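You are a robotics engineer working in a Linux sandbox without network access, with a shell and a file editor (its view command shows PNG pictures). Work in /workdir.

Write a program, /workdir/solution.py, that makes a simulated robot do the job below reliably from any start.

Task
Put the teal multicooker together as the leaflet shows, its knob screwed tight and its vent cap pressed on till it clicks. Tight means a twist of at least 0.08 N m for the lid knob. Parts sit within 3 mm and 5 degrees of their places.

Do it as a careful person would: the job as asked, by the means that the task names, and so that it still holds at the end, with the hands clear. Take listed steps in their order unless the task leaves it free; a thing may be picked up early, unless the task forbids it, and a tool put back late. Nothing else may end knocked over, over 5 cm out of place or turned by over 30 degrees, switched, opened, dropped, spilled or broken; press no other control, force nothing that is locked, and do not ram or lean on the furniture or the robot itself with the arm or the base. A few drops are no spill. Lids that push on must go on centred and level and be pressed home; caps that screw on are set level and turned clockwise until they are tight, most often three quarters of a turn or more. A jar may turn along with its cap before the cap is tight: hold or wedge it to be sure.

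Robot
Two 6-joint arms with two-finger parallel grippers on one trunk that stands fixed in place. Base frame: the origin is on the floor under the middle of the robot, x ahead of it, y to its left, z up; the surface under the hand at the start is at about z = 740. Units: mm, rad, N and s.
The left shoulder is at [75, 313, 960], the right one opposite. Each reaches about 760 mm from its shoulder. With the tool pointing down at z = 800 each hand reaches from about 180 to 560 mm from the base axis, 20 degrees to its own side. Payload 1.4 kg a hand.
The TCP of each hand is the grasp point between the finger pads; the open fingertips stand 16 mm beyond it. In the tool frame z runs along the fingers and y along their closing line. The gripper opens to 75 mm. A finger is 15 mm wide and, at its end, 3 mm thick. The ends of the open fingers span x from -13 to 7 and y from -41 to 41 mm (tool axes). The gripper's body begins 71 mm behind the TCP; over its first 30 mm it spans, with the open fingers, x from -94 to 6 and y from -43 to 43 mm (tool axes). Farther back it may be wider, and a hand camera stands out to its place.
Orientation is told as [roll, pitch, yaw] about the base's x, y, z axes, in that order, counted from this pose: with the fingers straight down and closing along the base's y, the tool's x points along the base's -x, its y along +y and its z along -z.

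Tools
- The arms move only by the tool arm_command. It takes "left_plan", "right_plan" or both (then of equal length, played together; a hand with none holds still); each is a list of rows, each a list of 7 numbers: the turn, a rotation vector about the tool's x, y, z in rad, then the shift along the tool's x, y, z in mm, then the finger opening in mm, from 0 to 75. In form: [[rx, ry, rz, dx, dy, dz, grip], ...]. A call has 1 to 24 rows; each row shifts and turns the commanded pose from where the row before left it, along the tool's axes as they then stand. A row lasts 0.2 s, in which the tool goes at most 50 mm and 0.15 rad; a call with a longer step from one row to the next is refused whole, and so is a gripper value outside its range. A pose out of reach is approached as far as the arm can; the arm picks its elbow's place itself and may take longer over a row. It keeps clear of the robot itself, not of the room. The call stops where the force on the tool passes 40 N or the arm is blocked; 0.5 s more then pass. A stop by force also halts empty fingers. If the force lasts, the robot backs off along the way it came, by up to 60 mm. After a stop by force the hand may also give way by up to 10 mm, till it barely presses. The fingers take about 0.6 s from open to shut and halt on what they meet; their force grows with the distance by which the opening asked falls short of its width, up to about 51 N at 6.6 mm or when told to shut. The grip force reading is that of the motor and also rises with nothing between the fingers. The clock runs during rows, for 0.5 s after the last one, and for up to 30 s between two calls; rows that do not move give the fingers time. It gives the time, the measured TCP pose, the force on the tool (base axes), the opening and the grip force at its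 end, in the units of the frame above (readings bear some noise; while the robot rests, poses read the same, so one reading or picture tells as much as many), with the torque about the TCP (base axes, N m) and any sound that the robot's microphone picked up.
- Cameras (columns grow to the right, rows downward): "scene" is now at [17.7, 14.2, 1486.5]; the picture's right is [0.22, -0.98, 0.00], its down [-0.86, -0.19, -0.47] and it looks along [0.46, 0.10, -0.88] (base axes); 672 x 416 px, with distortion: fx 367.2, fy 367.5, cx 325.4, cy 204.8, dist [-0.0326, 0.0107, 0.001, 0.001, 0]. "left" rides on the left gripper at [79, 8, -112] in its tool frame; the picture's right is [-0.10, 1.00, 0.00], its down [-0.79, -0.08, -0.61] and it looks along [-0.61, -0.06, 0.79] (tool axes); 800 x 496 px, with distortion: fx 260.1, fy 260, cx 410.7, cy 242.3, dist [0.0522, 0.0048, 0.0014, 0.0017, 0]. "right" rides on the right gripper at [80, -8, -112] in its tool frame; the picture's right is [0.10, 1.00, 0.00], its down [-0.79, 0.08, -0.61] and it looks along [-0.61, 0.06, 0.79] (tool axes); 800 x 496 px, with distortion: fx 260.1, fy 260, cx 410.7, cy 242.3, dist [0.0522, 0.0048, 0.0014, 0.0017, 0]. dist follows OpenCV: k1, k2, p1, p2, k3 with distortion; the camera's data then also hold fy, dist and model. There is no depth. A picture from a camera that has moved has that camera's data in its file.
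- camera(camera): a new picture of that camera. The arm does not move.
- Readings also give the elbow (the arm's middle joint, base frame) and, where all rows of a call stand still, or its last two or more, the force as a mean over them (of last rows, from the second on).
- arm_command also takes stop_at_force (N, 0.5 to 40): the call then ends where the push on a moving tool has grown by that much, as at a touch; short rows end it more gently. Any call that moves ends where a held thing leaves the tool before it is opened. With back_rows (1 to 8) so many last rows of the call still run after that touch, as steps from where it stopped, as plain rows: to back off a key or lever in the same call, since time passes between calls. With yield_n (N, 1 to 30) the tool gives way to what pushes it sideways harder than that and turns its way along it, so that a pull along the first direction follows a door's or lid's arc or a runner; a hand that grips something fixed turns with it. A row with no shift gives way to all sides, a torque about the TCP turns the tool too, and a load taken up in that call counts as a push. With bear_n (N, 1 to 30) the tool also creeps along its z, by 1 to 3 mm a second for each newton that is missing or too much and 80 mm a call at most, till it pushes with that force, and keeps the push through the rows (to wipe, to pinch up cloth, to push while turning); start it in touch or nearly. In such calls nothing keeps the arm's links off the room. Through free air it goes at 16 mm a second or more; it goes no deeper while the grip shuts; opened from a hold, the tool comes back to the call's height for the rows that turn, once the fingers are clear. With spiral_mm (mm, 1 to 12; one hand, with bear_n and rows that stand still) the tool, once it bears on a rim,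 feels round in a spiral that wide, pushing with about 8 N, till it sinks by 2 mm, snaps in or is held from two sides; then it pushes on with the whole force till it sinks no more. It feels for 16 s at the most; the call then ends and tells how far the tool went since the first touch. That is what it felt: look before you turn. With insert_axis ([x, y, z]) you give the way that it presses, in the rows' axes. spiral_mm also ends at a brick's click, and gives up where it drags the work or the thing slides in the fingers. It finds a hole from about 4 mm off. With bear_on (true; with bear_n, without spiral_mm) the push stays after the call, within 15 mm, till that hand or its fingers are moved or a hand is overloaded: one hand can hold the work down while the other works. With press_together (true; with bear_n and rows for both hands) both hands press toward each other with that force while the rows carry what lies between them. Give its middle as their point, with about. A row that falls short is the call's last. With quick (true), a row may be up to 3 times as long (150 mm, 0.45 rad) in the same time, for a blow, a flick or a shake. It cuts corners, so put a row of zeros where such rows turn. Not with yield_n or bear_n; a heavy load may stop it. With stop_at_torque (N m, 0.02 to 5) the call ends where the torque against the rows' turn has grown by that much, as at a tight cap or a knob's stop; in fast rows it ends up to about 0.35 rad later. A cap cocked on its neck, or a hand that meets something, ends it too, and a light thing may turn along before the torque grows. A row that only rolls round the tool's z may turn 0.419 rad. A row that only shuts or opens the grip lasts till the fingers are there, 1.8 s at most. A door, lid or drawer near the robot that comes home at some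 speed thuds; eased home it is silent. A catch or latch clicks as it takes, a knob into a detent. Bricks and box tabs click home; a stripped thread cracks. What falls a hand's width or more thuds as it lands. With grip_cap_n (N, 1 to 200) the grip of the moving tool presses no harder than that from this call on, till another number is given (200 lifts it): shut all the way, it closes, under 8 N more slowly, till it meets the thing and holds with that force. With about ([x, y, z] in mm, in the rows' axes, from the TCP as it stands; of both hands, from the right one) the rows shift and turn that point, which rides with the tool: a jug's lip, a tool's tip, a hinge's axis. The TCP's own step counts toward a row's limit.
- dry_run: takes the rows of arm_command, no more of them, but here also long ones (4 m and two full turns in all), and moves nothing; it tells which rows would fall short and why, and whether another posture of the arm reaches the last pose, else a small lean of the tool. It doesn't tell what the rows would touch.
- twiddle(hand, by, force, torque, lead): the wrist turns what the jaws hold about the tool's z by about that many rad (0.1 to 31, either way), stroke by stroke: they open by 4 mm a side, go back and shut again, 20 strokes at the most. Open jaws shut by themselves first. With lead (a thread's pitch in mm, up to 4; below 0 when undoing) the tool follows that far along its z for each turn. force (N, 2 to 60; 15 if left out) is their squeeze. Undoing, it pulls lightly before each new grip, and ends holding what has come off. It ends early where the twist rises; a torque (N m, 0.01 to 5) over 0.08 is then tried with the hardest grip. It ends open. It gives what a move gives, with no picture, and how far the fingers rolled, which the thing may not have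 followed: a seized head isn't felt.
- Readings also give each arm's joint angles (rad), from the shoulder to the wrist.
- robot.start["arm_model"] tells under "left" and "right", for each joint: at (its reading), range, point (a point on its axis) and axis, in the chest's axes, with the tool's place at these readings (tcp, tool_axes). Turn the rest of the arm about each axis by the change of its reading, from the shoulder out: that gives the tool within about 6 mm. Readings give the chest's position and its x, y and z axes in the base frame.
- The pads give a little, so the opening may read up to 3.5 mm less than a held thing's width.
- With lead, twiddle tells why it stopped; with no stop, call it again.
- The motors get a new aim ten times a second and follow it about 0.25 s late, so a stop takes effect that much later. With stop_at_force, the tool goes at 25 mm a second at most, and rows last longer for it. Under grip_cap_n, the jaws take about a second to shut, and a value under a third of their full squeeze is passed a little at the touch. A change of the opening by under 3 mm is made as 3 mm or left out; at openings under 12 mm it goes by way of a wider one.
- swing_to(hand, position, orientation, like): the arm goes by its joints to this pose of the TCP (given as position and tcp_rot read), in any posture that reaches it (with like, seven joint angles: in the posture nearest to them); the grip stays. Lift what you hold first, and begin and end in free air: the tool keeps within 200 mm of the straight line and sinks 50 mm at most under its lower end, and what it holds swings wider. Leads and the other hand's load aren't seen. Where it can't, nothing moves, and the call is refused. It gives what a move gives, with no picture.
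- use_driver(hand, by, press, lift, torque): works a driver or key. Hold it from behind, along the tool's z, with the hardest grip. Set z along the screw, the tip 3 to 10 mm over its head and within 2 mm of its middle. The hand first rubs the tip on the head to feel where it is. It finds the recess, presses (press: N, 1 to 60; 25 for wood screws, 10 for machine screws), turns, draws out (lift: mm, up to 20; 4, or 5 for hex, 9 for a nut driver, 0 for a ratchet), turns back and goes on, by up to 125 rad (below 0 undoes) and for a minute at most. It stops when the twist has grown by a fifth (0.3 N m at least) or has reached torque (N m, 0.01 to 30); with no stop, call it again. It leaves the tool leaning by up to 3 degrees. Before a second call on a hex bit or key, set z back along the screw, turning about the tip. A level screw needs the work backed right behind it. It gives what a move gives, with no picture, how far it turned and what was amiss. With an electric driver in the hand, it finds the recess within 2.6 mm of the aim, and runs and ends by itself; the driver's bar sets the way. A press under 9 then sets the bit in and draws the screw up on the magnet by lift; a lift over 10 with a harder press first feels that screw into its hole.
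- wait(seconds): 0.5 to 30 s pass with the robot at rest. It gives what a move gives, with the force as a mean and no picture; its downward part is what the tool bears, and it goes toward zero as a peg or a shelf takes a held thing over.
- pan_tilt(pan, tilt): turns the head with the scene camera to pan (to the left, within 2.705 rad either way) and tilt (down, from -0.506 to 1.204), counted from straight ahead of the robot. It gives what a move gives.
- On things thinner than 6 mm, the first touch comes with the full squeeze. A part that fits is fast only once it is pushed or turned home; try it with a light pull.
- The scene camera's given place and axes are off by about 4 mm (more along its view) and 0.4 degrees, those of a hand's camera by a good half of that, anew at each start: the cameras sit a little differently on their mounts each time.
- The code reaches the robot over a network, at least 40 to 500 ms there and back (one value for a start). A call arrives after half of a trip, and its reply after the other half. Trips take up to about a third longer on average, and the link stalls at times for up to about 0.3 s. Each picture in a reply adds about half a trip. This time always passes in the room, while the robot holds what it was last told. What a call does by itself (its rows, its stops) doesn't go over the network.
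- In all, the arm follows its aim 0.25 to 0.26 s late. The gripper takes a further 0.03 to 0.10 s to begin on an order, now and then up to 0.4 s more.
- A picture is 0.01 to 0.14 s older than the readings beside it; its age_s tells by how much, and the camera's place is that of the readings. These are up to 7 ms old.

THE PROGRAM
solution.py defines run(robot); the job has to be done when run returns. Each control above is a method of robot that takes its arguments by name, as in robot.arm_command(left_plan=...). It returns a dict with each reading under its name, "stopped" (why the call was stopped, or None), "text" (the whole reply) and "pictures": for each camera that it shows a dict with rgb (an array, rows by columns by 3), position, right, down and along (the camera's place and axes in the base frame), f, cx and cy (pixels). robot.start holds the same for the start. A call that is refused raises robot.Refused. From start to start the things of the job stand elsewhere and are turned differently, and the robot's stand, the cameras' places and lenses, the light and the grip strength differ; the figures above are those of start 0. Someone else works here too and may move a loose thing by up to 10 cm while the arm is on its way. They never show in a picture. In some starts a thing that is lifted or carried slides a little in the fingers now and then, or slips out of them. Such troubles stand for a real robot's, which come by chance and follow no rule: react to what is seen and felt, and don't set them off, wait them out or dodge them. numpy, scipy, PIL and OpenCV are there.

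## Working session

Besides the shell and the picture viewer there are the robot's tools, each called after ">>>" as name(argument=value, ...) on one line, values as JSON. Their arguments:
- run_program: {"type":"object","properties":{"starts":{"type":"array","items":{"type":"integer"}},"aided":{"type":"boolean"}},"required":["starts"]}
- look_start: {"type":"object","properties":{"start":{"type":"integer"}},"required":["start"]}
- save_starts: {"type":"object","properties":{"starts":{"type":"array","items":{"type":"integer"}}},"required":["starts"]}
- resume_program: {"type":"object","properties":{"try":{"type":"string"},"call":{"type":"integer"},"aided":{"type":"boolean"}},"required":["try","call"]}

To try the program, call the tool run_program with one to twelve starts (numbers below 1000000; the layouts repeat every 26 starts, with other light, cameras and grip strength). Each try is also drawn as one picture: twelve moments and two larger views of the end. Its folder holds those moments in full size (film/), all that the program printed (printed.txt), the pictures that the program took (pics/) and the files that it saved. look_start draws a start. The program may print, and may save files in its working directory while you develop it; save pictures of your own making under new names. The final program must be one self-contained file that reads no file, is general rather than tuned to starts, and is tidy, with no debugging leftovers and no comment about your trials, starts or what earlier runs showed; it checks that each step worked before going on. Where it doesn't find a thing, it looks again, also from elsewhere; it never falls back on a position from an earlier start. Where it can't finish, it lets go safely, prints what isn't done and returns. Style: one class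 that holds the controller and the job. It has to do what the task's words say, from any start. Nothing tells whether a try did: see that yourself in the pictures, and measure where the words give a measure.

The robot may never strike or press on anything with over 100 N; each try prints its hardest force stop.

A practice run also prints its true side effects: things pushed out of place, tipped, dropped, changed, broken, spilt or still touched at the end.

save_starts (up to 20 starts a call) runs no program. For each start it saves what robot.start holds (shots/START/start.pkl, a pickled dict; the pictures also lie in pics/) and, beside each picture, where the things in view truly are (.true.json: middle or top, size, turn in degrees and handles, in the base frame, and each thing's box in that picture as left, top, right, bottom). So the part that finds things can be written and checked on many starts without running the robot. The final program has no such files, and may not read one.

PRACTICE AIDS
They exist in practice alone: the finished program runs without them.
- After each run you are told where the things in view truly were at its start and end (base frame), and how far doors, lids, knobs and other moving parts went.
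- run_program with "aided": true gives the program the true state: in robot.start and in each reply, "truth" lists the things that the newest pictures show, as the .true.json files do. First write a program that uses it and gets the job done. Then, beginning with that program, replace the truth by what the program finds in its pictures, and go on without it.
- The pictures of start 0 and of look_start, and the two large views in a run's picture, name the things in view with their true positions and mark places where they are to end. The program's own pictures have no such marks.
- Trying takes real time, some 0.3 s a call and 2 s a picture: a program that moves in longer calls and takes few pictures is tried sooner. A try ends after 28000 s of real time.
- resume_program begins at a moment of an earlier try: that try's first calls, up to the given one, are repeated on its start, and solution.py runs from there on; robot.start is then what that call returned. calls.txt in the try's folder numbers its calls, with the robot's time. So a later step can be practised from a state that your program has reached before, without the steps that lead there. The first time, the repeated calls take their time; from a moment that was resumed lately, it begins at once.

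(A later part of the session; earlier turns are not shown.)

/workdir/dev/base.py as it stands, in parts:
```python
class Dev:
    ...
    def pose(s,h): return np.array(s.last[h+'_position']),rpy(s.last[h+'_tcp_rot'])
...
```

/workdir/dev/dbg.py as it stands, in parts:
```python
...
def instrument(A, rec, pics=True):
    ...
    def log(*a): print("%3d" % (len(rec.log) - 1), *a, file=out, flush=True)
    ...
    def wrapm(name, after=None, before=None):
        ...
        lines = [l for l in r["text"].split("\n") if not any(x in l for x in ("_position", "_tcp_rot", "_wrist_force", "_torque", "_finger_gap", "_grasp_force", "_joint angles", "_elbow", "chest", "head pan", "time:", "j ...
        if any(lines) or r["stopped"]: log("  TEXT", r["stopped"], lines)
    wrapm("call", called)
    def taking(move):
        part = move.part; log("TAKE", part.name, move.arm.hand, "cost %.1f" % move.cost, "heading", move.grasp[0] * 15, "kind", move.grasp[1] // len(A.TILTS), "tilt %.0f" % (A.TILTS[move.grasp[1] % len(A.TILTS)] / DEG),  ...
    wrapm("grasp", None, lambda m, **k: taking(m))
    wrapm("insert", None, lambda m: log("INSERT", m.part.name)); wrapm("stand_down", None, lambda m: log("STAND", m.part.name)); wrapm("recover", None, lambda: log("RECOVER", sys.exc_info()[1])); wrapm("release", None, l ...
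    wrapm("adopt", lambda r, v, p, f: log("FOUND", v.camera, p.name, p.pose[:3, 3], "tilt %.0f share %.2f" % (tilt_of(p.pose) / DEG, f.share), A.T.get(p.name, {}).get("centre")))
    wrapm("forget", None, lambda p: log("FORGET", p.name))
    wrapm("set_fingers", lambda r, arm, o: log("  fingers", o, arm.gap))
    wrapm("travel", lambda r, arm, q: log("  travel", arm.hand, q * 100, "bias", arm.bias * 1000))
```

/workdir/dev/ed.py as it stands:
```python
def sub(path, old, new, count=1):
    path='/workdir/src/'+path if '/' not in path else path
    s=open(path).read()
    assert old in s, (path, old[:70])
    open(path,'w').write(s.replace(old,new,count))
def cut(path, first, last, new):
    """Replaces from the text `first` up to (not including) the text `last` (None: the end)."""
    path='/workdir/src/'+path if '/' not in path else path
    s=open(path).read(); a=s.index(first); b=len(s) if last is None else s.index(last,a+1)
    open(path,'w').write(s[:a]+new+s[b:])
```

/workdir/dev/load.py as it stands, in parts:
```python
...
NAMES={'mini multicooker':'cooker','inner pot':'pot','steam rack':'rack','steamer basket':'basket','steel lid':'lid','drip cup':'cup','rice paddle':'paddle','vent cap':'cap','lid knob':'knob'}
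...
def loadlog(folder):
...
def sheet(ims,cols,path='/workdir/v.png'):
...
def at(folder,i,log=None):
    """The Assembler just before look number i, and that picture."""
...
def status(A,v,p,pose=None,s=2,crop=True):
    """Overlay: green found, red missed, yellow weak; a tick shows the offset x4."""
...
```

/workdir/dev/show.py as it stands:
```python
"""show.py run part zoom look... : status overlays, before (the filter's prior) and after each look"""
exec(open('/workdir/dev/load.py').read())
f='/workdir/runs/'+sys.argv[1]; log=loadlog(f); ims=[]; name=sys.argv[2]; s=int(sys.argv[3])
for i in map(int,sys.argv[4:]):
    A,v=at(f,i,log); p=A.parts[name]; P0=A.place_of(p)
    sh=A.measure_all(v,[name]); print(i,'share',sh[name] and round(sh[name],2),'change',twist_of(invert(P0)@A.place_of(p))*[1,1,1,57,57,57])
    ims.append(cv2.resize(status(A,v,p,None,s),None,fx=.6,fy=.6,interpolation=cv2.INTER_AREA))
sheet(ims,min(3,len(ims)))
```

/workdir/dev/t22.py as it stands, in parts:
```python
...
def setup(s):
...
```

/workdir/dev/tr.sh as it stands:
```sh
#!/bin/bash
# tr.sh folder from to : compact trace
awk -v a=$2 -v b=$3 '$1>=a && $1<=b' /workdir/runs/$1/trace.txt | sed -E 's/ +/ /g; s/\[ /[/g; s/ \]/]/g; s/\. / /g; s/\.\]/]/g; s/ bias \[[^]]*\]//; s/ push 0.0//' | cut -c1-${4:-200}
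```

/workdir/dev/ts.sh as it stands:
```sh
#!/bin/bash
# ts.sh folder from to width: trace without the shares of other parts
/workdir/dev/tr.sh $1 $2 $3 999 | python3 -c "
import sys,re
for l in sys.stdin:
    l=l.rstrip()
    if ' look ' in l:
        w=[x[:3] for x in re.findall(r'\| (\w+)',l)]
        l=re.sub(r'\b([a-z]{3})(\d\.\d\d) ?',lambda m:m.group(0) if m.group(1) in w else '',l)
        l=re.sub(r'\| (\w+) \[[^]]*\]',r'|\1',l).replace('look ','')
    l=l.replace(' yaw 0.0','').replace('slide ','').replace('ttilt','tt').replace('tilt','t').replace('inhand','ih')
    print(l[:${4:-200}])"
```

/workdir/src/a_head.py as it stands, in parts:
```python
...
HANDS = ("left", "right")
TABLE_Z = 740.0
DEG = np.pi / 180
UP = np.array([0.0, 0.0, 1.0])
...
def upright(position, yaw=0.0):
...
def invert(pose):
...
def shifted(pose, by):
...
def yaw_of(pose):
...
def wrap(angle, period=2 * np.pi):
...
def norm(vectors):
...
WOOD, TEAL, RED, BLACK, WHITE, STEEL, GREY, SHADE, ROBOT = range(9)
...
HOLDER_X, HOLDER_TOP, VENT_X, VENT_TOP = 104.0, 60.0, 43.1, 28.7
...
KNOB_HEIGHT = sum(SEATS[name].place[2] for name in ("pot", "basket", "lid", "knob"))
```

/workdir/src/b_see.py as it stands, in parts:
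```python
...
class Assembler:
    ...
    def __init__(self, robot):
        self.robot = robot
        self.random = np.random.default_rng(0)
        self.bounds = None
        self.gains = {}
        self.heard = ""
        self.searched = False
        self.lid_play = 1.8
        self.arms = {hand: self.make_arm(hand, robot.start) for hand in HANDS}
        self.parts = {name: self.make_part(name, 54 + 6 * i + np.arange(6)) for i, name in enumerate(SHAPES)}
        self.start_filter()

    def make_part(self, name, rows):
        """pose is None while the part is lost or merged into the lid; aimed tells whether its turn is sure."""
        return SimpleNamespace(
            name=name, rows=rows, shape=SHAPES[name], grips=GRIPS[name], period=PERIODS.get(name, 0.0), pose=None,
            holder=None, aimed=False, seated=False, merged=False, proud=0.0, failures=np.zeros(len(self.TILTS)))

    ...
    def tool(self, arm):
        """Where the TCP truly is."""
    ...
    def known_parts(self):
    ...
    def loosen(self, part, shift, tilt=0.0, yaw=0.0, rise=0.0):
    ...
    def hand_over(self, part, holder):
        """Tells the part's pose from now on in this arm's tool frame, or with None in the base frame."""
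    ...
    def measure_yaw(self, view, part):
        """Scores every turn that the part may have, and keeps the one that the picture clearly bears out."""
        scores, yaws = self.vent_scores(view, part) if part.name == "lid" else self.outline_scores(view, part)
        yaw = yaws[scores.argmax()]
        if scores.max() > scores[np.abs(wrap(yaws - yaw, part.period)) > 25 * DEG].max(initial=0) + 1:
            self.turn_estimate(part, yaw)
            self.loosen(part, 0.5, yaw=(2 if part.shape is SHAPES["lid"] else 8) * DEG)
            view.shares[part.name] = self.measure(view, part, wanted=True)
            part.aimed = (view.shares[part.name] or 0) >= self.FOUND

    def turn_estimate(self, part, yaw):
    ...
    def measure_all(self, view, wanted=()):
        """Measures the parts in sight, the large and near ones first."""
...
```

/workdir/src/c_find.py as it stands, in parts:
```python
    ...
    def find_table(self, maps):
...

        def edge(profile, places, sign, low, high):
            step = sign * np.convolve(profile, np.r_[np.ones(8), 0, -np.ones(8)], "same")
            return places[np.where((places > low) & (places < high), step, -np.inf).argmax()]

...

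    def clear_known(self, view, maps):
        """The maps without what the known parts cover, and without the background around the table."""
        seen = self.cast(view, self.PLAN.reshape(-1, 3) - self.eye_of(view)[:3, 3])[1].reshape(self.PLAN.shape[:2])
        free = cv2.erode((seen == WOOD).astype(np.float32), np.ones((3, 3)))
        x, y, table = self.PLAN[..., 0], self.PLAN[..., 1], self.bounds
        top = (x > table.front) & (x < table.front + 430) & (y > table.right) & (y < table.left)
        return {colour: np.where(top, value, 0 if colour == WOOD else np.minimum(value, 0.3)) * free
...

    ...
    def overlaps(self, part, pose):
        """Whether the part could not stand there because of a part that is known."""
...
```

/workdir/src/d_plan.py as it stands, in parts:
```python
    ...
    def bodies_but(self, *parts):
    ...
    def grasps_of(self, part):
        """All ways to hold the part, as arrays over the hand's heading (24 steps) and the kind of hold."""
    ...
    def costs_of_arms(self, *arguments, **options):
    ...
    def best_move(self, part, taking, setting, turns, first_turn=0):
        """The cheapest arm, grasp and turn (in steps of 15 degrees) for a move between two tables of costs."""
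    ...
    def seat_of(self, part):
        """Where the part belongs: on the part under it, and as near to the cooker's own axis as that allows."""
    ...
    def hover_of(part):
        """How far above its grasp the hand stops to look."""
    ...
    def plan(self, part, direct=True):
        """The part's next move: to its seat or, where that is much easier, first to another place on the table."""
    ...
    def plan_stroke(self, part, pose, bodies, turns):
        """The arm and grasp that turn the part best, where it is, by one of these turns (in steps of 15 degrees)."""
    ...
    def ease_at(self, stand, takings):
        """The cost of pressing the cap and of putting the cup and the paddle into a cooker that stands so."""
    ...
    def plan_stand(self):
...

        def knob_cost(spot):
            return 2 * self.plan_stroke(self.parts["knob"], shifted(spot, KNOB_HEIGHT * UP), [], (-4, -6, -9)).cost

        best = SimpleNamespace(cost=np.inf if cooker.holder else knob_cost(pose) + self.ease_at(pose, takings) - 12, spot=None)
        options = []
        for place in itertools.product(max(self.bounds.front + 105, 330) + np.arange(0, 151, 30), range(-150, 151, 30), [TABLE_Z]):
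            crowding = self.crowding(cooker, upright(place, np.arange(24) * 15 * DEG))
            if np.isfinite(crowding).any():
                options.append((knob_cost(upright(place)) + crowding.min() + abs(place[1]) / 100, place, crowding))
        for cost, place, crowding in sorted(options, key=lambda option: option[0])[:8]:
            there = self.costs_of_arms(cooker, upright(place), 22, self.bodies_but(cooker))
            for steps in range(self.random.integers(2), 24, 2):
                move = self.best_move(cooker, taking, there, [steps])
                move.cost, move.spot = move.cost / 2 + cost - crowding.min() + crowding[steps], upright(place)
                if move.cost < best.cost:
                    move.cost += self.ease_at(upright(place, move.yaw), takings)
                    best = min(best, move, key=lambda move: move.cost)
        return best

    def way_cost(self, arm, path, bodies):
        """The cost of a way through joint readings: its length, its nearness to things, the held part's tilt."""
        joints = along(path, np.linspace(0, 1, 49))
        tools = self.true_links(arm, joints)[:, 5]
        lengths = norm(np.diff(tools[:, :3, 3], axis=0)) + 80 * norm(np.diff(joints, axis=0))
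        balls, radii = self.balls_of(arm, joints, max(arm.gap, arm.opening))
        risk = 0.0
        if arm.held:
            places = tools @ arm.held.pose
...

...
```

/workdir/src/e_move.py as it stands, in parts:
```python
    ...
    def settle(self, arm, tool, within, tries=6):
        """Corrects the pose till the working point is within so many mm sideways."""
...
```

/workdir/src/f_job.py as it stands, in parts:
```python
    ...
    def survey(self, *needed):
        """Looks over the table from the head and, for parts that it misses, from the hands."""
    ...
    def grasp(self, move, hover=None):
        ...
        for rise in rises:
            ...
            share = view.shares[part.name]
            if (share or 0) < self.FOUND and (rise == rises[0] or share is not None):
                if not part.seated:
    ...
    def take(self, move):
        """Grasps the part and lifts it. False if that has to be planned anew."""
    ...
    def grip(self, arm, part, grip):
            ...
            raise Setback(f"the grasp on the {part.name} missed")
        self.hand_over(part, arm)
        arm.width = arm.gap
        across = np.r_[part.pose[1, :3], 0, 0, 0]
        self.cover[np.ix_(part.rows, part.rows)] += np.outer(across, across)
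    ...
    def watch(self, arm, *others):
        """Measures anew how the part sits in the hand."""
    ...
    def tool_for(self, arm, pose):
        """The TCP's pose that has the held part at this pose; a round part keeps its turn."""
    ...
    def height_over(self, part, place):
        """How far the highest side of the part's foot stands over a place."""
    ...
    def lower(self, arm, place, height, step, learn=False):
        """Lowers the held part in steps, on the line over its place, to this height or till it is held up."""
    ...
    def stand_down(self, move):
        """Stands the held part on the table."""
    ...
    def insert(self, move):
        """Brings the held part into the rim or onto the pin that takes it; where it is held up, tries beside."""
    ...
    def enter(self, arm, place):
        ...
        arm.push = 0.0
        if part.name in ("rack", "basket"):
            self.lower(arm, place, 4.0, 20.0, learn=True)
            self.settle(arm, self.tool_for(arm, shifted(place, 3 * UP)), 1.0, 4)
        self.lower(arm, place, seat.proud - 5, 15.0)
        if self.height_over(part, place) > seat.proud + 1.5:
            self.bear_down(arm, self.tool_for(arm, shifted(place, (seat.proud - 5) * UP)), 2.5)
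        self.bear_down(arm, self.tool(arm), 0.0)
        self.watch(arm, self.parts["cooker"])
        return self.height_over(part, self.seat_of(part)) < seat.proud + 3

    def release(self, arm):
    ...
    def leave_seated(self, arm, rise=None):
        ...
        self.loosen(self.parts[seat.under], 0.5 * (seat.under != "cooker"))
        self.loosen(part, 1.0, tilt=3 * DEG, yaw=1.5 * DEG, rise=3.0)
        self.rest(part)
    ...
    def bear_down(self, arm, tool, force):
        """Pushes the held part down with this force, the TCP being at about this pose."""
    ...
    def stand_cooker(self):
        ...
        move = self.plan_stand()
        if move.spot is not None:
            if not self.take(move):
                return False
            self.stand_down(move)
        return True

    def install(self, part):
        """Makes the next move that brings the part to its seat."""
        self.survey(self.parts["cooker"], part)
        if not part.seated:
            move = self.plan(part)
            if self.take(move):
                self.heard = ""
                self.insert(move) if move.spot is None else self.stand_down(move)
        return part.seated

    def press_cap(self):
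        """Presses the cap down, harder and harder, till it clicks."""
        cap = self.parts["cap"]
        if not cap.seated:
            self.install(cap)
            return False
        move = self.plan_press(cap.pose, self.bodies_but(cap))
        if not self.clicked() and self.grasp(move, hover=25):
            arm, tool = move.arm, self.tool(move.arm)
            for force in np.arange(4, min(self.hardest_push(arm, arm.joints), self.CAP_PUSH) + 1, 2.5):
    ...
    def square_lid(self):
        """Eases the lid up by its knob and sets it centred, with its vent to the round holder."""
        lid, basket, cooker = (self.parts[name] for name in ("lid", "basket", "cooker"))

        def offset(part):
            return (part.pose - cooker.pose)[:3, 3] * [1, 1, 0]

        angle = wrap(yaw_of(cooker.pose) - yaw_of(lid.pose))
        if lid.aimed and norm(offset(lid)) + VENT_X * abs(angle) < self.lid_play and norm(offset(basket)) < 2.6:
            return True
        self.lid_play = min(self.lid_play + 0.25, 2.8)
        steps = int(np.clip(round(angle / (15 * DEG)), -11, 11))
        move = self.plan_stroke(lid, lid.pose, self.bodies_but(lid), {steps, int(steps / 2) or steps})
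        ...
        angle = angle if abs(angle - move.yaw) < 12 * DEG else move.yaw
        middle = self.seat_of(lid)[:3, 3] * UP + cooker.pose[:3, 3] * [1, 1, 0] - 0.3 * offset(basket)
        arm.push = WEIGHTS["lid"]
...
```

```bash
cd /workdir && grep -hE "TAKE (paddle|cup)" runs/020_start*/trace.txt | cut -c1-100; python3 - <<'EOF'
__name__='x'
exec(open('/workdir/dev/t22.py').read())
for s in range(26):
    A=setup(s); o='%2d b(%d %d %d)'%(s,A.bounds.front,A.bounds.right,A.bounds.left)
    for n in ('cup','paddle'):
        p=A.parts[n]
        if p.pose is None: continue
        others=[q for q in A.known_parts() if q.name in('cooker','paddle') and q is not p]
        c=A.costs_of_arms(p,p.pose,A.hover_of(p),[(q.shape,q.pose) for q in others])+A.grasps_of(p).costs
        o+=' %s (%d %d y%d) %.0f n%d'%(n,*p.pose[:2,3],yaw_of(p.pose)/DEG,c.min(),np.isfinite(c).sum())
    print(o)
EOF
```

```text
465 TAKE cup left cost 4.9 heading 0 kind 0 tilt 40 spot None yaw 0 t 93
499 TAKE paddle left cost 3.6 heading 270 kind 0 tilt 24 spot None yaw 0 t 100
504 TAKE paddle left cost 8.4 heading 90 kind 0 tilt 16 spot None yaw 180 t 102
382 TAKE cup left cost 14.1 heading 0 kind 0 tilt 32 spot [ 332.5 -105. ] yaw 300 t 89
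387 TAKE cup left cost 14.1 heading 270 kind 0 tilt 32 spot [ 332.5 -105. ] yaw 30 t 91
413 TAKE cup right cost 4.3 heading 0 kind 0 tilt 40 spot None yaw 0 t 96
446 TAKE paddle left cost 2.7 heading 270 kind 0 tilt 16 spot None yaw 0 t 104
451 TAKE paddle left cost 3.4 heading 90 kind 0 tilt 8 spot None yaw 180 t 106
435 TAKE cup left cost 4.8 heading 0 kind 0 tilt 40 spot None yaw 0 t 86
469 TAKE paddle left cost 4.9 heading 270 kind 0 tilt 24 spot None yaw 0 t 93
474 TAKE paddle left cost 5.3 heading 90 kind 0 tilt 32 spot None yaw 180 t 95
387 TAKE cup left cost 3.9 heading 0 kind 0 tilt 40 spot None yaw 0 t 87
392 TAKE cup left cost 3.8 heading 270 kind 0 tilt 40 spot None yaw 90 t 88
422 TAKE paddle left cost 31.6 heading 180 kind 1 tilt 32 spot None yaw 180 t 96
398 TAKE cup left cost 6.3 heading 0 kind 0 tilt 40 spot None yaw 0 t 91
403 TAKE cup left cost 6.0 heading 270 kind 0 tilt 40 spot None yaw 90 t 93
439 TAKE paddle left cost 6.0 heading 270 kind 0 tilt 8 spot None yaw 180 t 100
477 TAKE cup left cost 6.7 heading 0 kind 0 tilt 40 spot None yaw 0 t 90
514 TAKE paddle left cost 6.1 heading 270 kind 0 tilt 32 spot None yaw 180 t 96
519 TAKE paddle left cost 17.7 heading 90 kind 0 tilt 8 spot [342.5 105. ] yaw 300 t 99
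546 TAKE paddle right cost 4.8 heading 90 kind 0 tilt 32 spot None yaw 0 t 102
426 TAKE cup left cost 6.2 heading 0 kind 0 tilt 40 spot None yaw 0 t 77
431 TAKE cup left cost 6.2 heading 270 kind 0 tilt 40 spot None yaw 90 t 79
465 TAKE paddle left cost 4.1 heading 270 kind 0 tilt 24 spot None yaw 180 t 85
 0 b(270 -427 620) cup (535 501 y-135) 2 n18 paddle (420 481 y-163) 2 n82
 1 b(307 -425 520) cup (375 493 y-80) 3 n13 paddle (443 542 y55) inf n0
 2 b(257 -432 615) cup (504 500 y-59) 2 n21 paddle (363 546 y37) 2 n69
 3 b(310 -520 530) cup (376 202 y64) 2 n36 paddle (471 470 y150) 2 n46
 4 b(260 -422 615) cup (437 559 y102) 2 n18 paddle (521 559 y-94) 3 n23
 5 b(220 -572 475) cup (396 189 y121) 2 n28 paddle (498 371 y46) 2 n45
 6 b(212 -520 522) cup (428 472 y-66) 1 n17 paddle (613 99 y126) 16 n6
 7 b(207 -432 525) cup (579 417 y154) 4 n7 paddle (494 432 y-149) 3 n51
 8 b(265 -407 620) cup (504 507 y40) 2 n18 paddle (396 548 y48) 2 n66
 9 b(217 -427 617) cup (559 445 y137) 2 n12 paddle (448 470 y104) 2 n45
10 b(262 -432 617) cup (680 502 y133) 3 n3 paddle (419 526 y-137) 2 n69
11 b(217 -407 622) cup (597 194 y25) 3 n5 paddle (469 482 y-148) 3 n68
12 b(267 -480 577) cup (414 493 y-76) 2 n23 paddle (570 201 y9) 6 n18
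13 b(220 -415 630) cup (272 496 y152) 2 n19 paddle (432 450 y-84) 2 n46
14 b(220 -430 605) cup (558 505 y-98) inf n0 paddle (492 490 y53) 3 n42
15 b(215 -430 577) cup (456 418 y-43) 2 n21 paddle (549 419 y66) 3 n36
16 b(207 -480 560) cup (519 461 y-102) 2 n13 paddle (589 477 y-148) 18 n4
17 b(217 -477 567) cup (350 515 y151) 3 n12 paddle (286 446 y-66) 2 n39
18 b(222 -570 480) cup (306 363 y134) 2 n24 paddle (452 358 y-148) 2 n66
19 b(217 -420 617) cup (560 551 y9) 2 n6 paddle (356 557 y-50) 2 n43
20 b(215 -430 462) cup (423 401 y45) 2 n10 paddle (436 307 y-8) 2 n80
21 b(260 -477 525) cup (376 453 y-157) 2 n23 paddle (495 418 y-124) 2 n44
22 b(215 -472 440) cup (584 461 y157) inf n0 paddle (504 443 y-19) 8 n17
23 b(217 -505 532) cup (569 398 y59) 2 n14 paddle (423 250 y85) 2 n51
24 b(212 -405 620) cup (574 487 y-38) 2 n13 paddle (361 518 y134) 2 n50
25 b(152 -747 302) cup (433 442 y-173) inf n0 paddle (504 317 y-48) inf n0
```

```bash
cd /workdir && for s in 1 2 4 6 7 8 9 10; do b=$(grep "TAKE basket" runs/020_start$s/trace.txt | head -1 | awk '{print $1}'); dev/ts.sh 020_start$s $((b-3)) $((b-2)) 300 | grep rack | sed -E 's/ tt [0-9]//g; s/ dyaw -?[0-9]//; s/ t [0-9.]+//g' ; done; python3 dev/show.py 020_start4 rack 4 110 113
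```

```text
135 right coo0.68 pot0.84 |cooker ERR [-2 2.6 2.4] |pot off [-0.6 0.3 0.5] ERR [-0.2 2.8 0.5] |rack off [3.4 3.9 0.1] ERR [0.4 3.6 4.1]
 72 left coo0.70 pot0.87 rac0.65 |cooker ERR [-1.6 4.1 2.4] |pot off [-0.1 -0.2 0.4] ERR [-1 3.2 0.4] |rack off [3.2 -2.3 0] ERR [0.2 2 3.9]
113 right coo0.68 pot0.77 |cooker ERR [0.4 4.4 2.4] |pot off [0.1 0.7 0.4] ERR [0.4 4.4 0.4] |rack off [3 5.2 0.1] ERR [2.2 6.3 4]
 74 right coo0.66 pot0.82 rac0.87 |cooker ERR [-5 6.1 2.4] |pot off [-1 -0.3 0.3] ERR [-4.6 6.2 0.3] |rack off [-0.2 2 -0] ERR [-4.4 6.4 3.8]
 94 right coo0.71 pot0.81 rac0.85 |cooker ERR [-1.9 2 2.4] |pot off [-0.9 0.5 0.3] ERR [-1.1 3.2 0.3] |rack off [-0.9 1.3 -0.1] ERR [-0.6 3.2 3.7]
 81 right coo0.56 pot0.71 |cooker ERR [2.8 1 2.4] |pot off [-0.4 0.4 0.4] ERR [3.1 1.4 0.4] |rack off [3.1 4.8 0.2] ERR [6.4 2.9 4]
 77 right coo0.60 pot0.75 rac0.87 |cooker ERR [3.2 -1.3 2.4] |pot off [-0.6 0.1 0.3] ERR [3.4 -1.5 0.3] |rack off [0.1 1.4 -0] ERR [3.7 -0.2 3.7]
 97 left coo0.74 pot0.84 |cooker ERR [-1.9 4.5 2.4] |pot off [-0.5 0.1 0.5] ERR [-1.7 3.8 0.5] |rack off [2.8 -1 0] ERR [-0.7 3.7 4]
110 share None change [ 0.3 -1.1 -0.3 -0.1 -0.  -0. ]Traceback (most recent call last):
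  File "/workdir/dev/show.py", line 7, in <module>
    ims.append(cv2.resize(status(A,v,p,None,s),None,fx=.6,fy=.6,interpolation=cv2.INTER_AREA))
                          ~~~~~~^^^^^^^^^^^^^^
  File "<string>", line 53, in status
  File "<string>", line 661, in nearest_edges
  File "<string>", line 651, in evidence
  File "<string>", line 651, in <genexpr>
  File "<string>", line 516, in sample
ValueError: cannot reshape array of size 0 into shape (0,newaxis,2)
```

View /workdir/v.png

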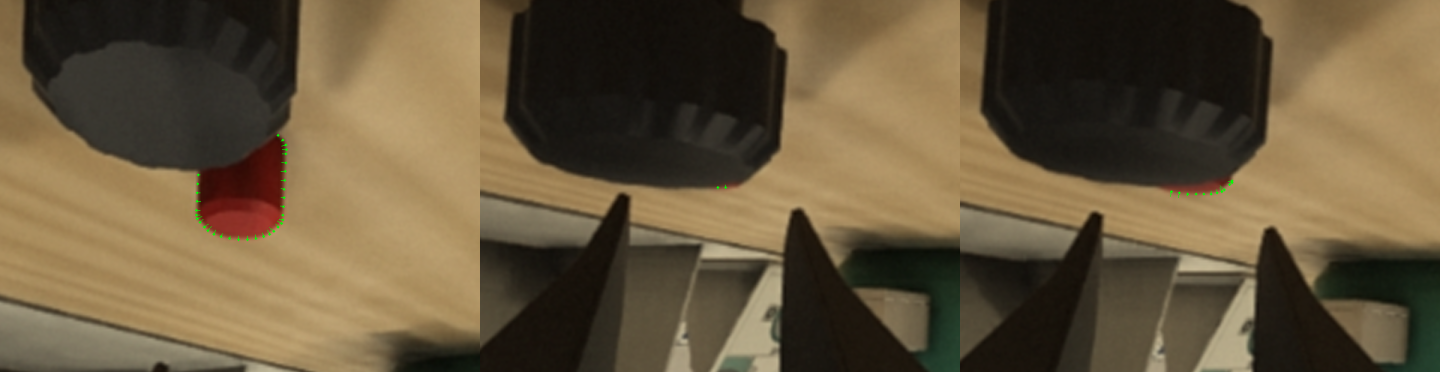

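```bash
cd /workdir && cat > dev/t23.py <<'EOF'
exec(open('/workdir/dev/load.py').read())
ims=[]
for s in (1,2,4,6,7,8,9,10):
    f='/workdir/runs/020_start%d'%s; log=loadlog(f)
    i=int([l for l in open(f+'/trace.txt') if 'TAKE basket' in l][0].split()[0])
    A,v=at(f,i,log); r,p,c=(A.parts[n] for n in ('rack','pot','cooker'))
    A.loosen(r,3.0); A.loosen(p,0.7); sh=A.measure_all(v,['rack','pot','cooker'])
    T={NAMES[t['name']]:np.array(t['centre']) for t in log[i][2]['truth'] if t['name'] in NAMES}
    print(s,v.camera,sh['rack'],'est',(r.pose-p.pose)[:2,3],'true',(T['rack']-T['pot'])[:2] if 'rack' in T else None, 'pot-cooker est',(p.pose-c.pose)[:2,3])
    im=status(A,v,r,None,8); ims.append(cv2.resize(im[10:610,100:700],None,fx=.5,fy=.5,interpolation=cv2.INTER_AREA))
sheet(ims,4)
EOF
python3 dev/t23.py
```

```text
1 scene 0.7179444981988389 est [3.1 3.8] true [3. 3.] pot-cooker est [-0.8  0.1]
2 scene 0.9635974472285437 est [ 2.3 -1.7] true [ 2. -1.] pot-cooker est [-0.3 -0.4]
4 scene 0.7036113123362615 est [2.5 3.4] true [1. 3.] pot-cooker est [-0.1  0.8]
6 scene 0.9007115352526323 est [1.5 0.8] true [0. 2.] pot-cooker est [-1.2 -0.4]
7 scene 0.9944409319906066 est [-0.4  0.1] true [-1.  1.] pot-cooker est [-1.2  0.2]
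8 scene 0.9169319718209784 est [1.4 3.1] true [0. 3.] pot-cooker est [-0.8  0.3]
9 scene 0.9315303998047245 est [ 0.5 -0.2] true [0. 0.] pot-cooker est [-1.  0.]
10 scene 0.868299427741189 est [ 1.7 -1.5] true [ 2. -1.] pot-cooker est [-0.8 -0. ]
```

View /workdir/v.png

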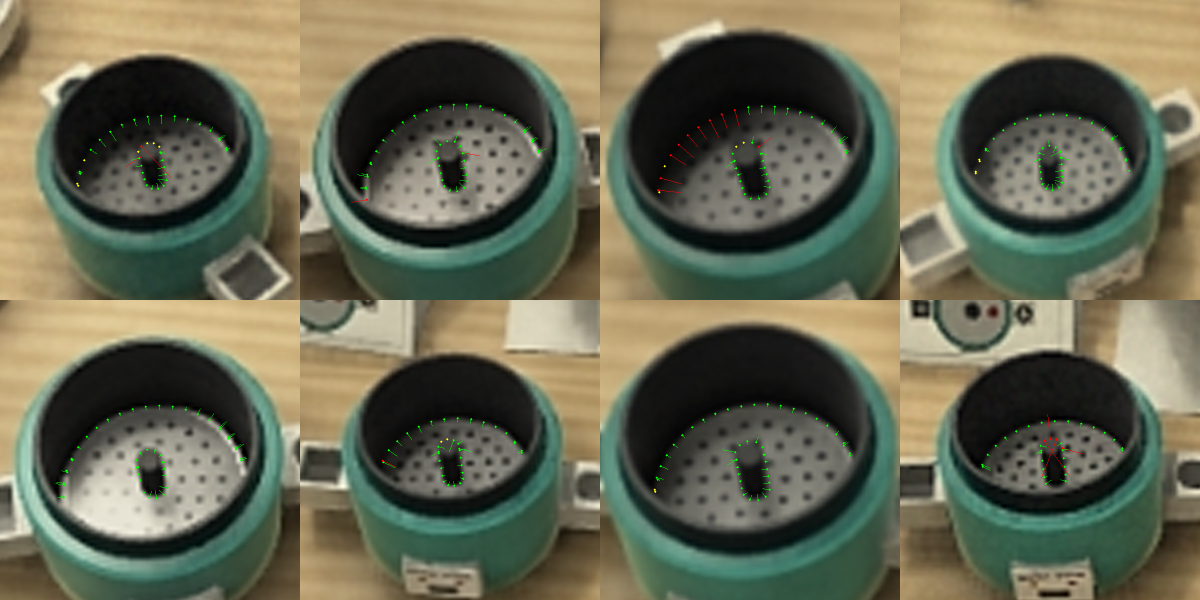

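```bash
cd /workdir && cat > /tmp/e.py <<'EOF'
exec(open('/workdir/dev/ed.py').read())
cut('f_job.py','''        if part.name in ("rack", "basket"):
            self.lower(arm, place, 4.0''','''        self.watch(arm, self.parts["cooker"])
        return self.height''','''        if part.name in ("rack", "basket"):
            self.lower(arm, place, 5.0, 20.0, learn=True)
            self.watch(arm, self.parts["cooker"], self.parts[seat.under])
            self.settle(arm, self.tool_for(arm, shifted(self.seat_of(part), 1.8 * UP)), 0.6, 8)
            return self.height_over(part, self.seat_of(part)) < 5
        self.lower(arm, place, seat.proud - 5, 15.0)
        if self.height_over(part, place) > seat.proud + 1.5:
            self.bear_down(arm, self.tool_for(arm, shifted(place, (seat.proud - 5) * UP)), 2.5)
        self.bear_down(arm, self.tool(arm), 0.0)
''')
sub('f_job.py','''if (share or 0) < self.FOUND and (rise == rises[0] or share is not None):''','''if share is not None and share < self.FOUND:''')
cut('f_job.py','    def install(self, part):','    def press_cap','''    def install(self, part):
        """Makes the next move that brings the part to its seat."""
        self.survey(self.parts["cooker"], part)
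        if part.seated and (part.name != "rack" or self.centred(part)):
            return True
        move = self.plan(part)
        if self.take(move):
            self.heard = ""
            move = self.plan(move.part, direct=move.part is part)
            self.insert(move) if move.spot is None else self.stand_down(move)
        return False

    def centred(self, part, turned=0.0):
        """Whether the part is near enough to the cooker's axis. The demand is eased each time that it fails."""
        near = norm((part.pose - self.parts["cooker"].pose)[:2, 3]) + turned < part.play
        part.play = part.play if near else min(part.play + 0.25, 2.8)
        return near

''')
sub('f_job.py','''        def offset(part):
            return (part.pose - cooker.pose)[:3, 3] * [1, 1, 0]

        angle = wrap(yaw_of(cooker.pose) - yaw_of(lid.pose))
        if lid.aimed and norm(offset(lid)) + VENT_X * abs(angle) < self.lid_play and norm(offset(basket)) < 2.6:
            return True
        self.lid_play = min(self.lid_play + 0.25, 2.8)
''','''        angle, aside = wrap(yaw_of(cooker.pose) - yaw_of(lid.pose)), (basket.pose - cooker.pose)[:3, 3] * [1, 1, 0]
        if lid.aimed and self.centred(lid, VENT_X * abs(angle)) and norm(aside) < 2.6:
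            return True
''')
sub('f_job.py','''("lid", "basket", "cooker"))

''','''("lid", "basket", "cooker"))
''')
sub('f_job.py','- 0.3 * offset(basket)','- 0.3 * aside')
sub('b_see.py','''        self.lid_play = 1.8
''','')
sub('b_see.py','''holder=None, aimed=False, seated=False, merged=False, proud=0.0, failures=np.zeros(len(self.TILTS)))''',
'''holder=None, aimed=False, seated=False, merged=False, proud=0.0, play=1.9,
            failures=np.zeros(len(self.TILTS)))''')
sub('b_see.py','''        yaw = yaws[scores.argmax()]
''','''        yaw = wrap(yaws[scores.argmax()], part.period)
''')
sub('f_job.py','''        self.hand_over(part, arm)
        arm.width = arm.gap
''','''        if part.name in ("cup", "paddle"):
            closing = (invert(part.pose) @ self.tool(arm))[:3, 1]
            self.turn_estimate(part, wrap(np.arctan2(closing[1], closing[0]), part.period))
        self.hand_over(part, arm)
        arm.width = arm.gap
''')
# the rack is measured anew by the head camera
sub('f_job.py','''        self.loosen(part, 1.0, tilt=3 * DEG''','''        self.loosen(part, 2.0 if part.name == "rack" else 1.0, tilt=3 * DEG''')
# stand planner
cut('d_plan.py','''        def knob_cost(spot):''','''    def way_cost''','''        def knob_cost(spot):
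            return 2 * self.plan_stroke(self.parts["knob"], shifted(spot, KNOB_HEIGHT * UP), [], (-4, -6, -9)).cost

        best = SimpleNamespace(cost=np.inf if cooker.holder else knob_cost(pose) + self.ease_at(pose, takings) - 12, spot=None)
        for spot in self.free_spots(cooker, np.arange(24) * 15 * DEG):
            crowding, cost = self.crowding(cooker, spot @ upright((0, 0, 0), np.arange(24) * 15 * DEG)), knob_cost(spot)
            there = self.costs_of_arms(cooker, spot, 22, self.bodies_but(cooker))
            for steps in range(self.random.integers(2), 24, 2):
                move = self.best_move(cooker, taking, there, [steps])
                move.cost, move.spot = move.cost / 2 + cost + crowding[steps], spot
                if move.cost < best.cost:
                    move.cost += self.ease_at(spot @ upright((0, 0, 0), move.yaw), takings)
                    best = min(best, move, key=lambda move: move.cost)
        return best

    def free_spots(self, cooker, yaws):
        """A few places, well within reach of both arms, where the cooker has room at one of these turns."""
        places = np.array(list(itertools.product(max(self.bounds.front + 105, 330) + np.arange(0, 161, 10),
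                                                 range(-170, 171, 10), [TABLE_Z])))
        reach = np.min([norm((places - arm.base)[:, :2]) for arm in self.arms.values()], 0)
        found = []
        for place in places[np.argsort(np.maximum(reach, 350) + np.abs(places[:, 1]) / 8)]:
            if len(found) < 10 and all(norm(place - other) > 35 for other in found) and not self.overlaps(cooker, upright(place)):
                found += [place] * bool(np.isfinite(self.crowding(cooker, upright(place, yaws))).any())
        return [upright(place) for place in found]

''')
cut('c_find.py','''        def edge(profile''','''    def clear_known''','''        def steps(profile):
            return np.convolve(profile, np.r_[np.ones(8), 0, -np.ones(8)], "same")

        wood = np.maximum(maps[WOOD], 0)
        front = xs[np.where((xs > 170) & (xs < 420), steps(wood[:, np.abs(ys - 50) < 400].mean(1)), -np.inf).argmax()]
        across = steps(wood[(xs > front) & (xs < front + 400)].mean(0))
        width = np.subtract.outer(ys, ys)
        pairs = np.where(np.abs(width - TABLE_WIDTH) < 25, -np.subtract.outer(across, across), -np.inf)
        left, right = ys[list(np.unravel_index(pairs.argmax(), pairs.shape))]
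        return SimpleNamespace(front=front, right=right, left=left)

''')
sub('a_head.py','TABLE_Z = 740.0','TABLE_Z, TABLE_WIDTH = 740.0, 1045.0')
EOF
python3 /tmp/e.py; sed -i 's/v=A.make_view(.scene.,st\[.pictures.\]\[.scene.\]); A.bounds=A.find_table(A.plan_view(v))/v=A.make_view("scene",st["pictures"]["scene"]); A.bounds=A.find_table(A.plan_view(v))/' dev/t22.py; (time python3 dev/t22.py 1 6 10 14 > /tmp/a.txt 2>&1 & python3 dev/t22.py 16 20 22 25 > /tmp/b.txt 2>&1; wait) 2>&1 | grep real; cat /tmp/a.txt /tmp/b.txt
```

```text
real	1m9.259s
 1 front 307 cooker [500 150]    4 -> [412 130]  -45 cost 44.8 pot 4 t8l rac 6 t32r bas 4 t24l lid 5 t32r cap 10 t51r (36N) kno 5 t40r cup 5 t40l paddle NONE
 6 front 212 cooker [398  51]  -58 -> stay         -58 cost 37.4 pot 4 t8l rac 4 t24r bas 4 t16l lid 4 t24r cap 5 t24r (33N) kno 4 t24r cup 4 t40l padk1 21 t60r
10 front 262 cooker [571 118]  -85 -> [428  50]   15 cost 66.7 pot 5 t16l rac 4 t32r bas 4 t16l lid 5 t24r cap 6 t32r (28N) kno 4 t32r cup 15 t46l pad 10 t24l
14 front 220 cooker [420 103]  -90 -> stay         -90 cost 30.2 pot 4 t8l rac 4 t32r bas 4 t16l lid 5 t16l cap 6 t24r (35N) kno 4 t24l pad* 15 t24l pad 5 t24l
16 front 207 cooker [410  88]    2 -> [330  40] -120 cost 41.4 pot 4 t8l rac 4 t24r bas 4 t8l lid 4 t16r cap 4 t16r (41N) kno 4 t24r cup 7 t40l padk1 20 t40l
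20 front 215 cooker [459 127] -165 -> [330 140] -165 cost 32.0 pot 4 t8l rac 4 t24r bas 4 t16l lid 4 t24l cap 5 t24r (56N) kno 4 t32r cup 10 t-8l pad 4 t8l
22 front 215 cooker [458  66] -162 -> [350 110]  -75 cost 31.2 pot 4 t8l rac 4 t24r bas 4 t16l lid 4 t16l cap 5 t24r (42N) kno 5 t32r cup 6 t40l pad 5 t16l
25 front 172 cooker [433  85] -100 -> [330   0]  150 cost 61.5 pot NONE rac 4 t24r basket NONE lid 4 t16r cap 10 t51r (38N) kno 4 t32r cup NONE paddle NONE
```

```bash
cd /workdir && cat > /tmp/e.py <<'EOF'
exec(open('/workdir/dev/ed.py').read())
sub('f_job.py','''        if move.spot is not None:
            if not self.take(move):
                return False
            self.stand_down(move)
        return True
''','''        if move.spot is not None and self.take(move):
            self.stand_down(move)
        return move.spot is None
''')
sub('/workdir/dev/dbg.py','''    wrapm("forget"''','''    wrapm("find_table", lambda r, m: log("TABLE", vars(r)))
    wrapm("forget"''')
EOF
python3 /tmp/e.py; ./mk.sh dev/rec.py dev/dbg.py dev/p10.py; rm -rf runs/01[0-6]*
```

```text
1898 solution.py
```

>>> run_program(starts=[6,10], aided=true)

```text
start 6: the program ran to its end; ended at 705 s after 293 calls; force stops 0; side effects: none; picture: runs/021_start6/film.png
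truly, at the start (base frame, mm): mini multicooker middle [396.0, 50.0, 792.0], turned -58.0 degrees; inner pot middle [310.0, 351.0, 782.0], turned -176.0 degrees; steam rack middle [538.0, -189.0, 765.0], turned -101.0 degrees; steamer basket middle [557.0, 305.0, 763.0], turned 92.0 degrees; steel lid middle [410.0, -375.0, 763.0], turned -128.0 degrees; drip cup middle [428.0, 472.0, 766.0], turned -67.0 degrees; rice paddle middle [613.0, 99.0, 807.0], turned 126.0 degrees; vent cap middle [432.0, -159.0, 749.0], turned 140.0 degrees; lid knob middle [591.0, -329.0, 755.0], turned 128.0 degrees; rice cooker cord middle [604.0, 688.0, 922.0]
truly, at the end (base frame, mm): mini multicooker middle [396.0, 50.0, 792.0], turned -58.0 degrees; inner pot middle [397.0, 52.0, 822.0], turned 144.0 degrees; steam rack middle [396.0, 56.0, 809.0], turned -75.0 degrees; steamer basket middle [557.0, 305.0, 763.0], turned 92.0 degrees; steel lid middle [410.0, -375.0, 763.0], turned -128.0 degrees; drip cup middle [428.0, 472.0, 766.0], turned -67.0 degrees; rice paddle middle [613.0, 99.0, 807.0], turned 126.0 degrees; vent cap middle [432.0, -159.0, 749.0], turned 140.0 degrees; lid knob middle [591.0, -329.0, 755.0], turned 128.0 degrees
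Setback: the pot slipped out of the fingers.
Setback: the rack slipped out of the fingers.
Setback: the rack can't be found.
Setback: the rack can't be found.
Setback: the rack can't be found.
Setback: the rack can't be found.
Setback: the rack can't be found.
Not done: putting the rack in its place, putting the basket in its place, putting the lid in its place, putting the cap in its place, pressing the cap on, putting the knob in its place, screwing the knob tight, setting the lid straight, putting the cup in its place, putting the paddle in its place.

start 10: the program ran to its end; ended at 135 s after 68 calls; force stops 0; side effects: none; picture: runs/021_start10/film.png
truly, at the start (base frame, mm): mini multicooker middle [569.0, 118.0, 792.0], turned -85.0 degrees; inner pot middle [366.0, 197.0, 782.0], turned -123.0 degrees; steam rack middle [594.0, -102.0, 765.0], turned -83.0 degrees; steamer basket middle [531.0, 399.0, 763.0], turned -71.0 degrees; steel lid middle [386.0, -114.0, 763.0], turned -97.0 degrees; drip cup middle [680.0, 502.0, 766.0], turned 133.0 degrees; rice paddle middle [419.0, 526.0, 807.0], turned -137.0 degrees; vent cap middle [516.0, -199.0, 749.0], turned 85.0 degrees; lid knob middle [479.0, -252.0, 755.0], turned 64.0 degrees
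truly, at the end (base frame, mm): mini multicooker middle [416.0, 40.0, 792.0], turned 30.0 degrees; inner pot middle [366.0, 197.0, 782.0], turned -123.0 degrees; steam rack middle [594.0, -102.0, 765.0], turned -83.0 degrees; steamer basket middle [531.0, 399.0, 763.0], turned -71.0 degrees; steel lid middle [386.0, -114.0, 763.0], turned -97.0 degrees; drip cup middle [680.0, 502.0, 766.0], turned 133.0 degrees; rice paddle middle [419.0, 526.0, 807.0], turned -137.0 degrees; vent cap middle [516.0, -199.0, 749.0], turned 85.0 degrees; lid knob middle [479.0, -252.0, 755.0], turned 64.0 degrees
Setback: the pot isn't where it was.
Setback: the pot isn't where it was.
Setback: the pot isn't where it was.
Setback: the pot isn't where it was.
Setback: the pot isn't where it was.
Setback: the pot isn't where it was.
Not done: putting the pot in its place, putting the rack in its place, putting the basket in its place, putting the lid in its place, putting the cap in its place, pressing the cap on, putting the knob in its place, screwing the knob tight, setting the lid straight, putting the cup in its place, putting the paddle in its place.
```

```bash
cd /workdir && dev/ts.sh 021_start6 1 110 150 | grep -vE "^ *[0-9]+ [lr] miss" | sed -E 's/stopped in row ([0-9]+) \((left|right) hand\): /row \1 /; s/; the commanded.*//' | head -70; dev/ts.sh 021_start10 28 46 150
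```

```text
 4 scene
 4 TABLE {'front': np.float64(212.5), 'right': np.float64(-522.5), 'left': np.float64(522.5)}
 4 FOUND scene pot [309.7 361.2 740] t 0 share 0.96 [310.0, 351.0, 782.0]
 4 FOUND scene rack [534.5 -183.3 740] t 0 share 0.98 [538.0, -189.0, 765.0]
 4 FOUND scene lid [406 -370 740] t 0 share 0.83 [410.0, -375.0, 763.0]
 4 FOUND scene basket [554.6 308.5 740] t 0 share 0.84 [557.0, 305.0, 763.0]
 4 FOUND scene cooker [394 55.8 740] t 0 share 0.83 [396.0, 50.0, 792.0]
 4 FOUND scene knob [588.2 -324.5 740] t 0 share 1.00 [591.0, -329.0, 755.0]
 4 FOUND scene cap [429 -153.2 740] t 0 share 0.90 [432.0, -159.0, 749.0]
 4 FOUND scene cup [429.9 485.9 740] t 0 share 0.99 [428.0, 472.0, 766.0]
 4 FOUND scene paddle [615.6 107.7 740] t 0 share 0.81 [613.0, 99.0, 807.0]
 5 scene 
 5 TAKE pot left cost 4.4 heading 30 kind 1 t 8 spot None yaw 30 t 23
 6 travel left [-50.3 2.3 222.3 75.6 159.8 2]
 7 left pot0.78 |pot ERR [-1.9 10.8 0.5] tt 0
 9 left pot0.65 |pot ERR [-1.4 10.9 0.5] tt 0
 11 left pot0.62 |pot ERR [-1.2 10.9 0.5] tt 0
 12 fingers 0 2.9
 13 left pot0.61 |pot ih [8.1 -64.7 87.1] [0.6 -0 -0.1] ERR [-2.2 9.9 0.2] tt 1
 14 TEXT row 3 the held thing left the tool
 14 RECOVER the pot slipped out of the fingers
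 17 scene 
 17 FOUND scene pot [306.9 362.7 740] t 0 share 0.96 [308.0, 352.0, 782.0]
 17 TAKE pot left cost 4.3 heading 30 kind 1 t 8 spot None yaw 15 t 27
 18 travel left [-46.8 -4.9 229.2 69 154.7 0.8]
 19 left pot0.77 |pot ERR [-1.2 10.7 0.5] tt 0
 22 left pot0.67 |pot ERR [-1.2 10.6 0.5] tt 0
 24 left pot0.60 |pot ERR [-1.2 10.7 0.5] tt 0
 25 fingers 0 2.9
 26 left pot0.64 |pot ih [6.9 -64.5 86.5] [0.6 0.1 -0.1] ERR [-2.5 10.6 0.4] tt 1
 28 left pot0.72 |pot ih [6.7 -64.5 86.3] [0.6 0.1 -0.1] ERR [-2 10.4 0.1] tt 1
 28 INSERT pot
 29 travel left [51.7 49 130.8 114.9 151.2 23.1]
 30 left coo0.64 pot0.66 |pot off [4.1 1.4 82.7] t 0.3 ih [6.6 -64.4 86.2] [0.6 0.1 -0.3] ERR [-4.2 5.2 0.7] tt 1 |cooker ERR [-5.5 5.6 2.4] tt 0 dyaw
 32 left coo0.60 pot0.67 |pot off [0.9 0.5 71.5] t 0.5 ih [6.7 -64.4 86.1] [0.6 0.1 -0.3] ERR [-5.2 5.2 0.5] tt 1 |cooker ERR [-5.6 5.6 2.4] tt 0 dyaw
 46 left coo0.68 pot0.85 |pot off [-0.4 -0.1 1] t 0.2 ih [6.7 -64.6 85.8] [0.8 0.1 -0.3] ERR [-4.6 5 -0] tt 1 |cooker ERR [-5.4 5.9 2.4] tt 0 dyaw -1
 46 LETGO
 47 fingers 18 17.9
 49 left coo0.57 pot0.77 |cooker ERR [-5.3 6.1 2.4] tt 0 dyaw -1 |pot off [-0.2 -0.1 0.1] t 0.1 ERR [-4.2 5.4 0.1] tt 0
 51 scene 
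 52 scene 
 52 TAKE rack right cost 3.6 heading 15 kind 0 t 24 spot None yaw 90 t 35
 53 travel right [23.6 68.3 149.5 54.4 157 -2.3]
 54 right rac0.91 |rack ERR [-5.5 4.9 4] tt 0
 56 right rac0.92 |rack ERR [-5.5 5.1 4] tt 0
 58 right rac0.95 |rack ERR [-5.4 5 4] tt 0
 59 fingers 0 14.6
 60 right rac0.92 |rack ih [15.9 -0.1 46.9] [-0.1 -0 0] ERR [-5.7 4.8 4.2] tt 0
 63 right rac0.90 |rack ih [15.9 -0.1 46.9] [-0.1 0 0] ERR [-5.5 5 5] tt 0
 63 INSERT rack
 64 travel right [83.9 58.4 125.3 81.2 153.5 1.5]
 65 right coo0.72 rac0.86 pot0.66 |rack off [4.9 1 104.6] t 1.1 ih [15.3 -0.2 46.6] [0.1 -0.9 0.2] ERR [-3.4 6.2 5.2] tt 2 |cooker ERR [-4.9 6.1 2.4] 
 67 right coo0.80 rac0.90 pot0.71 |rack off [1.7 0.3 90] t 0.6 ih [15.2 -0.2 46.7] [0.1 -1.2 0.2] ERR [-3.5 5.7 5.7] tt 2 |cooker ERR [-5 6 2.4] tt 0 
 80 right coo0.55 pot0.67 rac0.55 |rack off [-0.7 1.7 3.3] t 0.2 ih [15.2 -0.2 46.7] [0.1 -1.1 0.2] ERR [-3.7 6 5.1] tt 1 |cooker ERR [-4.9 5.9 2.4] t
 83 LETGO
 84 fingers 27.6 27.7
 86 right coo0.68 pot0.82 rac0.91 |cooker ERR [-4.9 5.7 2.4] tt 0 dyaw -1 |pot off [-0.8 0.2 0.3] t 0.3 ERR [-4.2 5.4 0.3] tt 0 |rack off [-0.7 1.8 -0
 88 scene 
 88 TAKE rack left cost 3.5 heading 285 kind 0 t 16 spot None yaw 90 t 42
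 89 travel left [67.5 44.7 163.8 69.6 159.5 -12.2]
 90 left rac0.95 |rack off [-1 1.1 -0] t 0.4 ERR [-4.1 4.9 3.8] tt 0
 93 left rac0.85 |rack off [-1 0.8 -0.1] t 0.4 ERR [-4.1 4.7 3.8] tt 0
 96 left rac0.60 |rack off [-1.1 0.8 -0.1] t 0.4 ERR [-4.2 4.7 3.8] tt 0
 98 fingers 0 14.8
 99 left rac0.75 |rack off [-2.2 0 -0.1] t 0.6 ih [9.7 0.1 47.4] [0.2 -0 -0.1] ERR [-4.2 5.1 3.8] tt 0
100 TEXT row 9 the held thing left the tool
100 RECOVER the rack slipped out of the fingers
103 scene 
104 travel left [3.2 49 99.7 122.5 155.8 -0.9]
105 left 
 28 l miss [-0.6 -1.8 2.8] push 9.0
 29 l miss [1 -2.6 3.5] push 9.0
 30 l miss [1.2 -2.5 6.2] push 9.0
 31 l miss [1 -2.6 7] push 9.0
 31 LETGO
 32 l miss [-1.2 -1.1 -2.6] push -0.0
 33 fingers 27.0 26.9
 35 left coo0.79 |cooker ERR [-6.8 6.8 2.4] tt 0 dyaw 0
 37 scene 
 38 scene 
 38 TAKE pot left cost 4.9 heading 0 kind 1 t 8 spot None yaw 330 t 20
 39 travel left [14.5 15.7 206.1 68.7 157.4 12.9]
 40 left pot0.49 |pot ERR [-7.2 5.8 0.5] tt 0
 40 FORGET pot
 40 RECOVER the pot isn't where it was
 43 scene 
 43 FOUND scene pot [359.3 203.4 740] t 0 share 0.82 [366.0, 197.0, 782.0]
 43 TAKE pot left cost 4.8 heading 0 kind 1 t 8 spot None yaw 330 t 22
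 44 travel left [14.5 15.9 206.1 68.6 157 12.5]
 45 left pot0.41 |pot ERR [-6.8 6.3 0.5] tt 0
 45 FORGET pot
 45 RECOVER the pot isn't where it was
```

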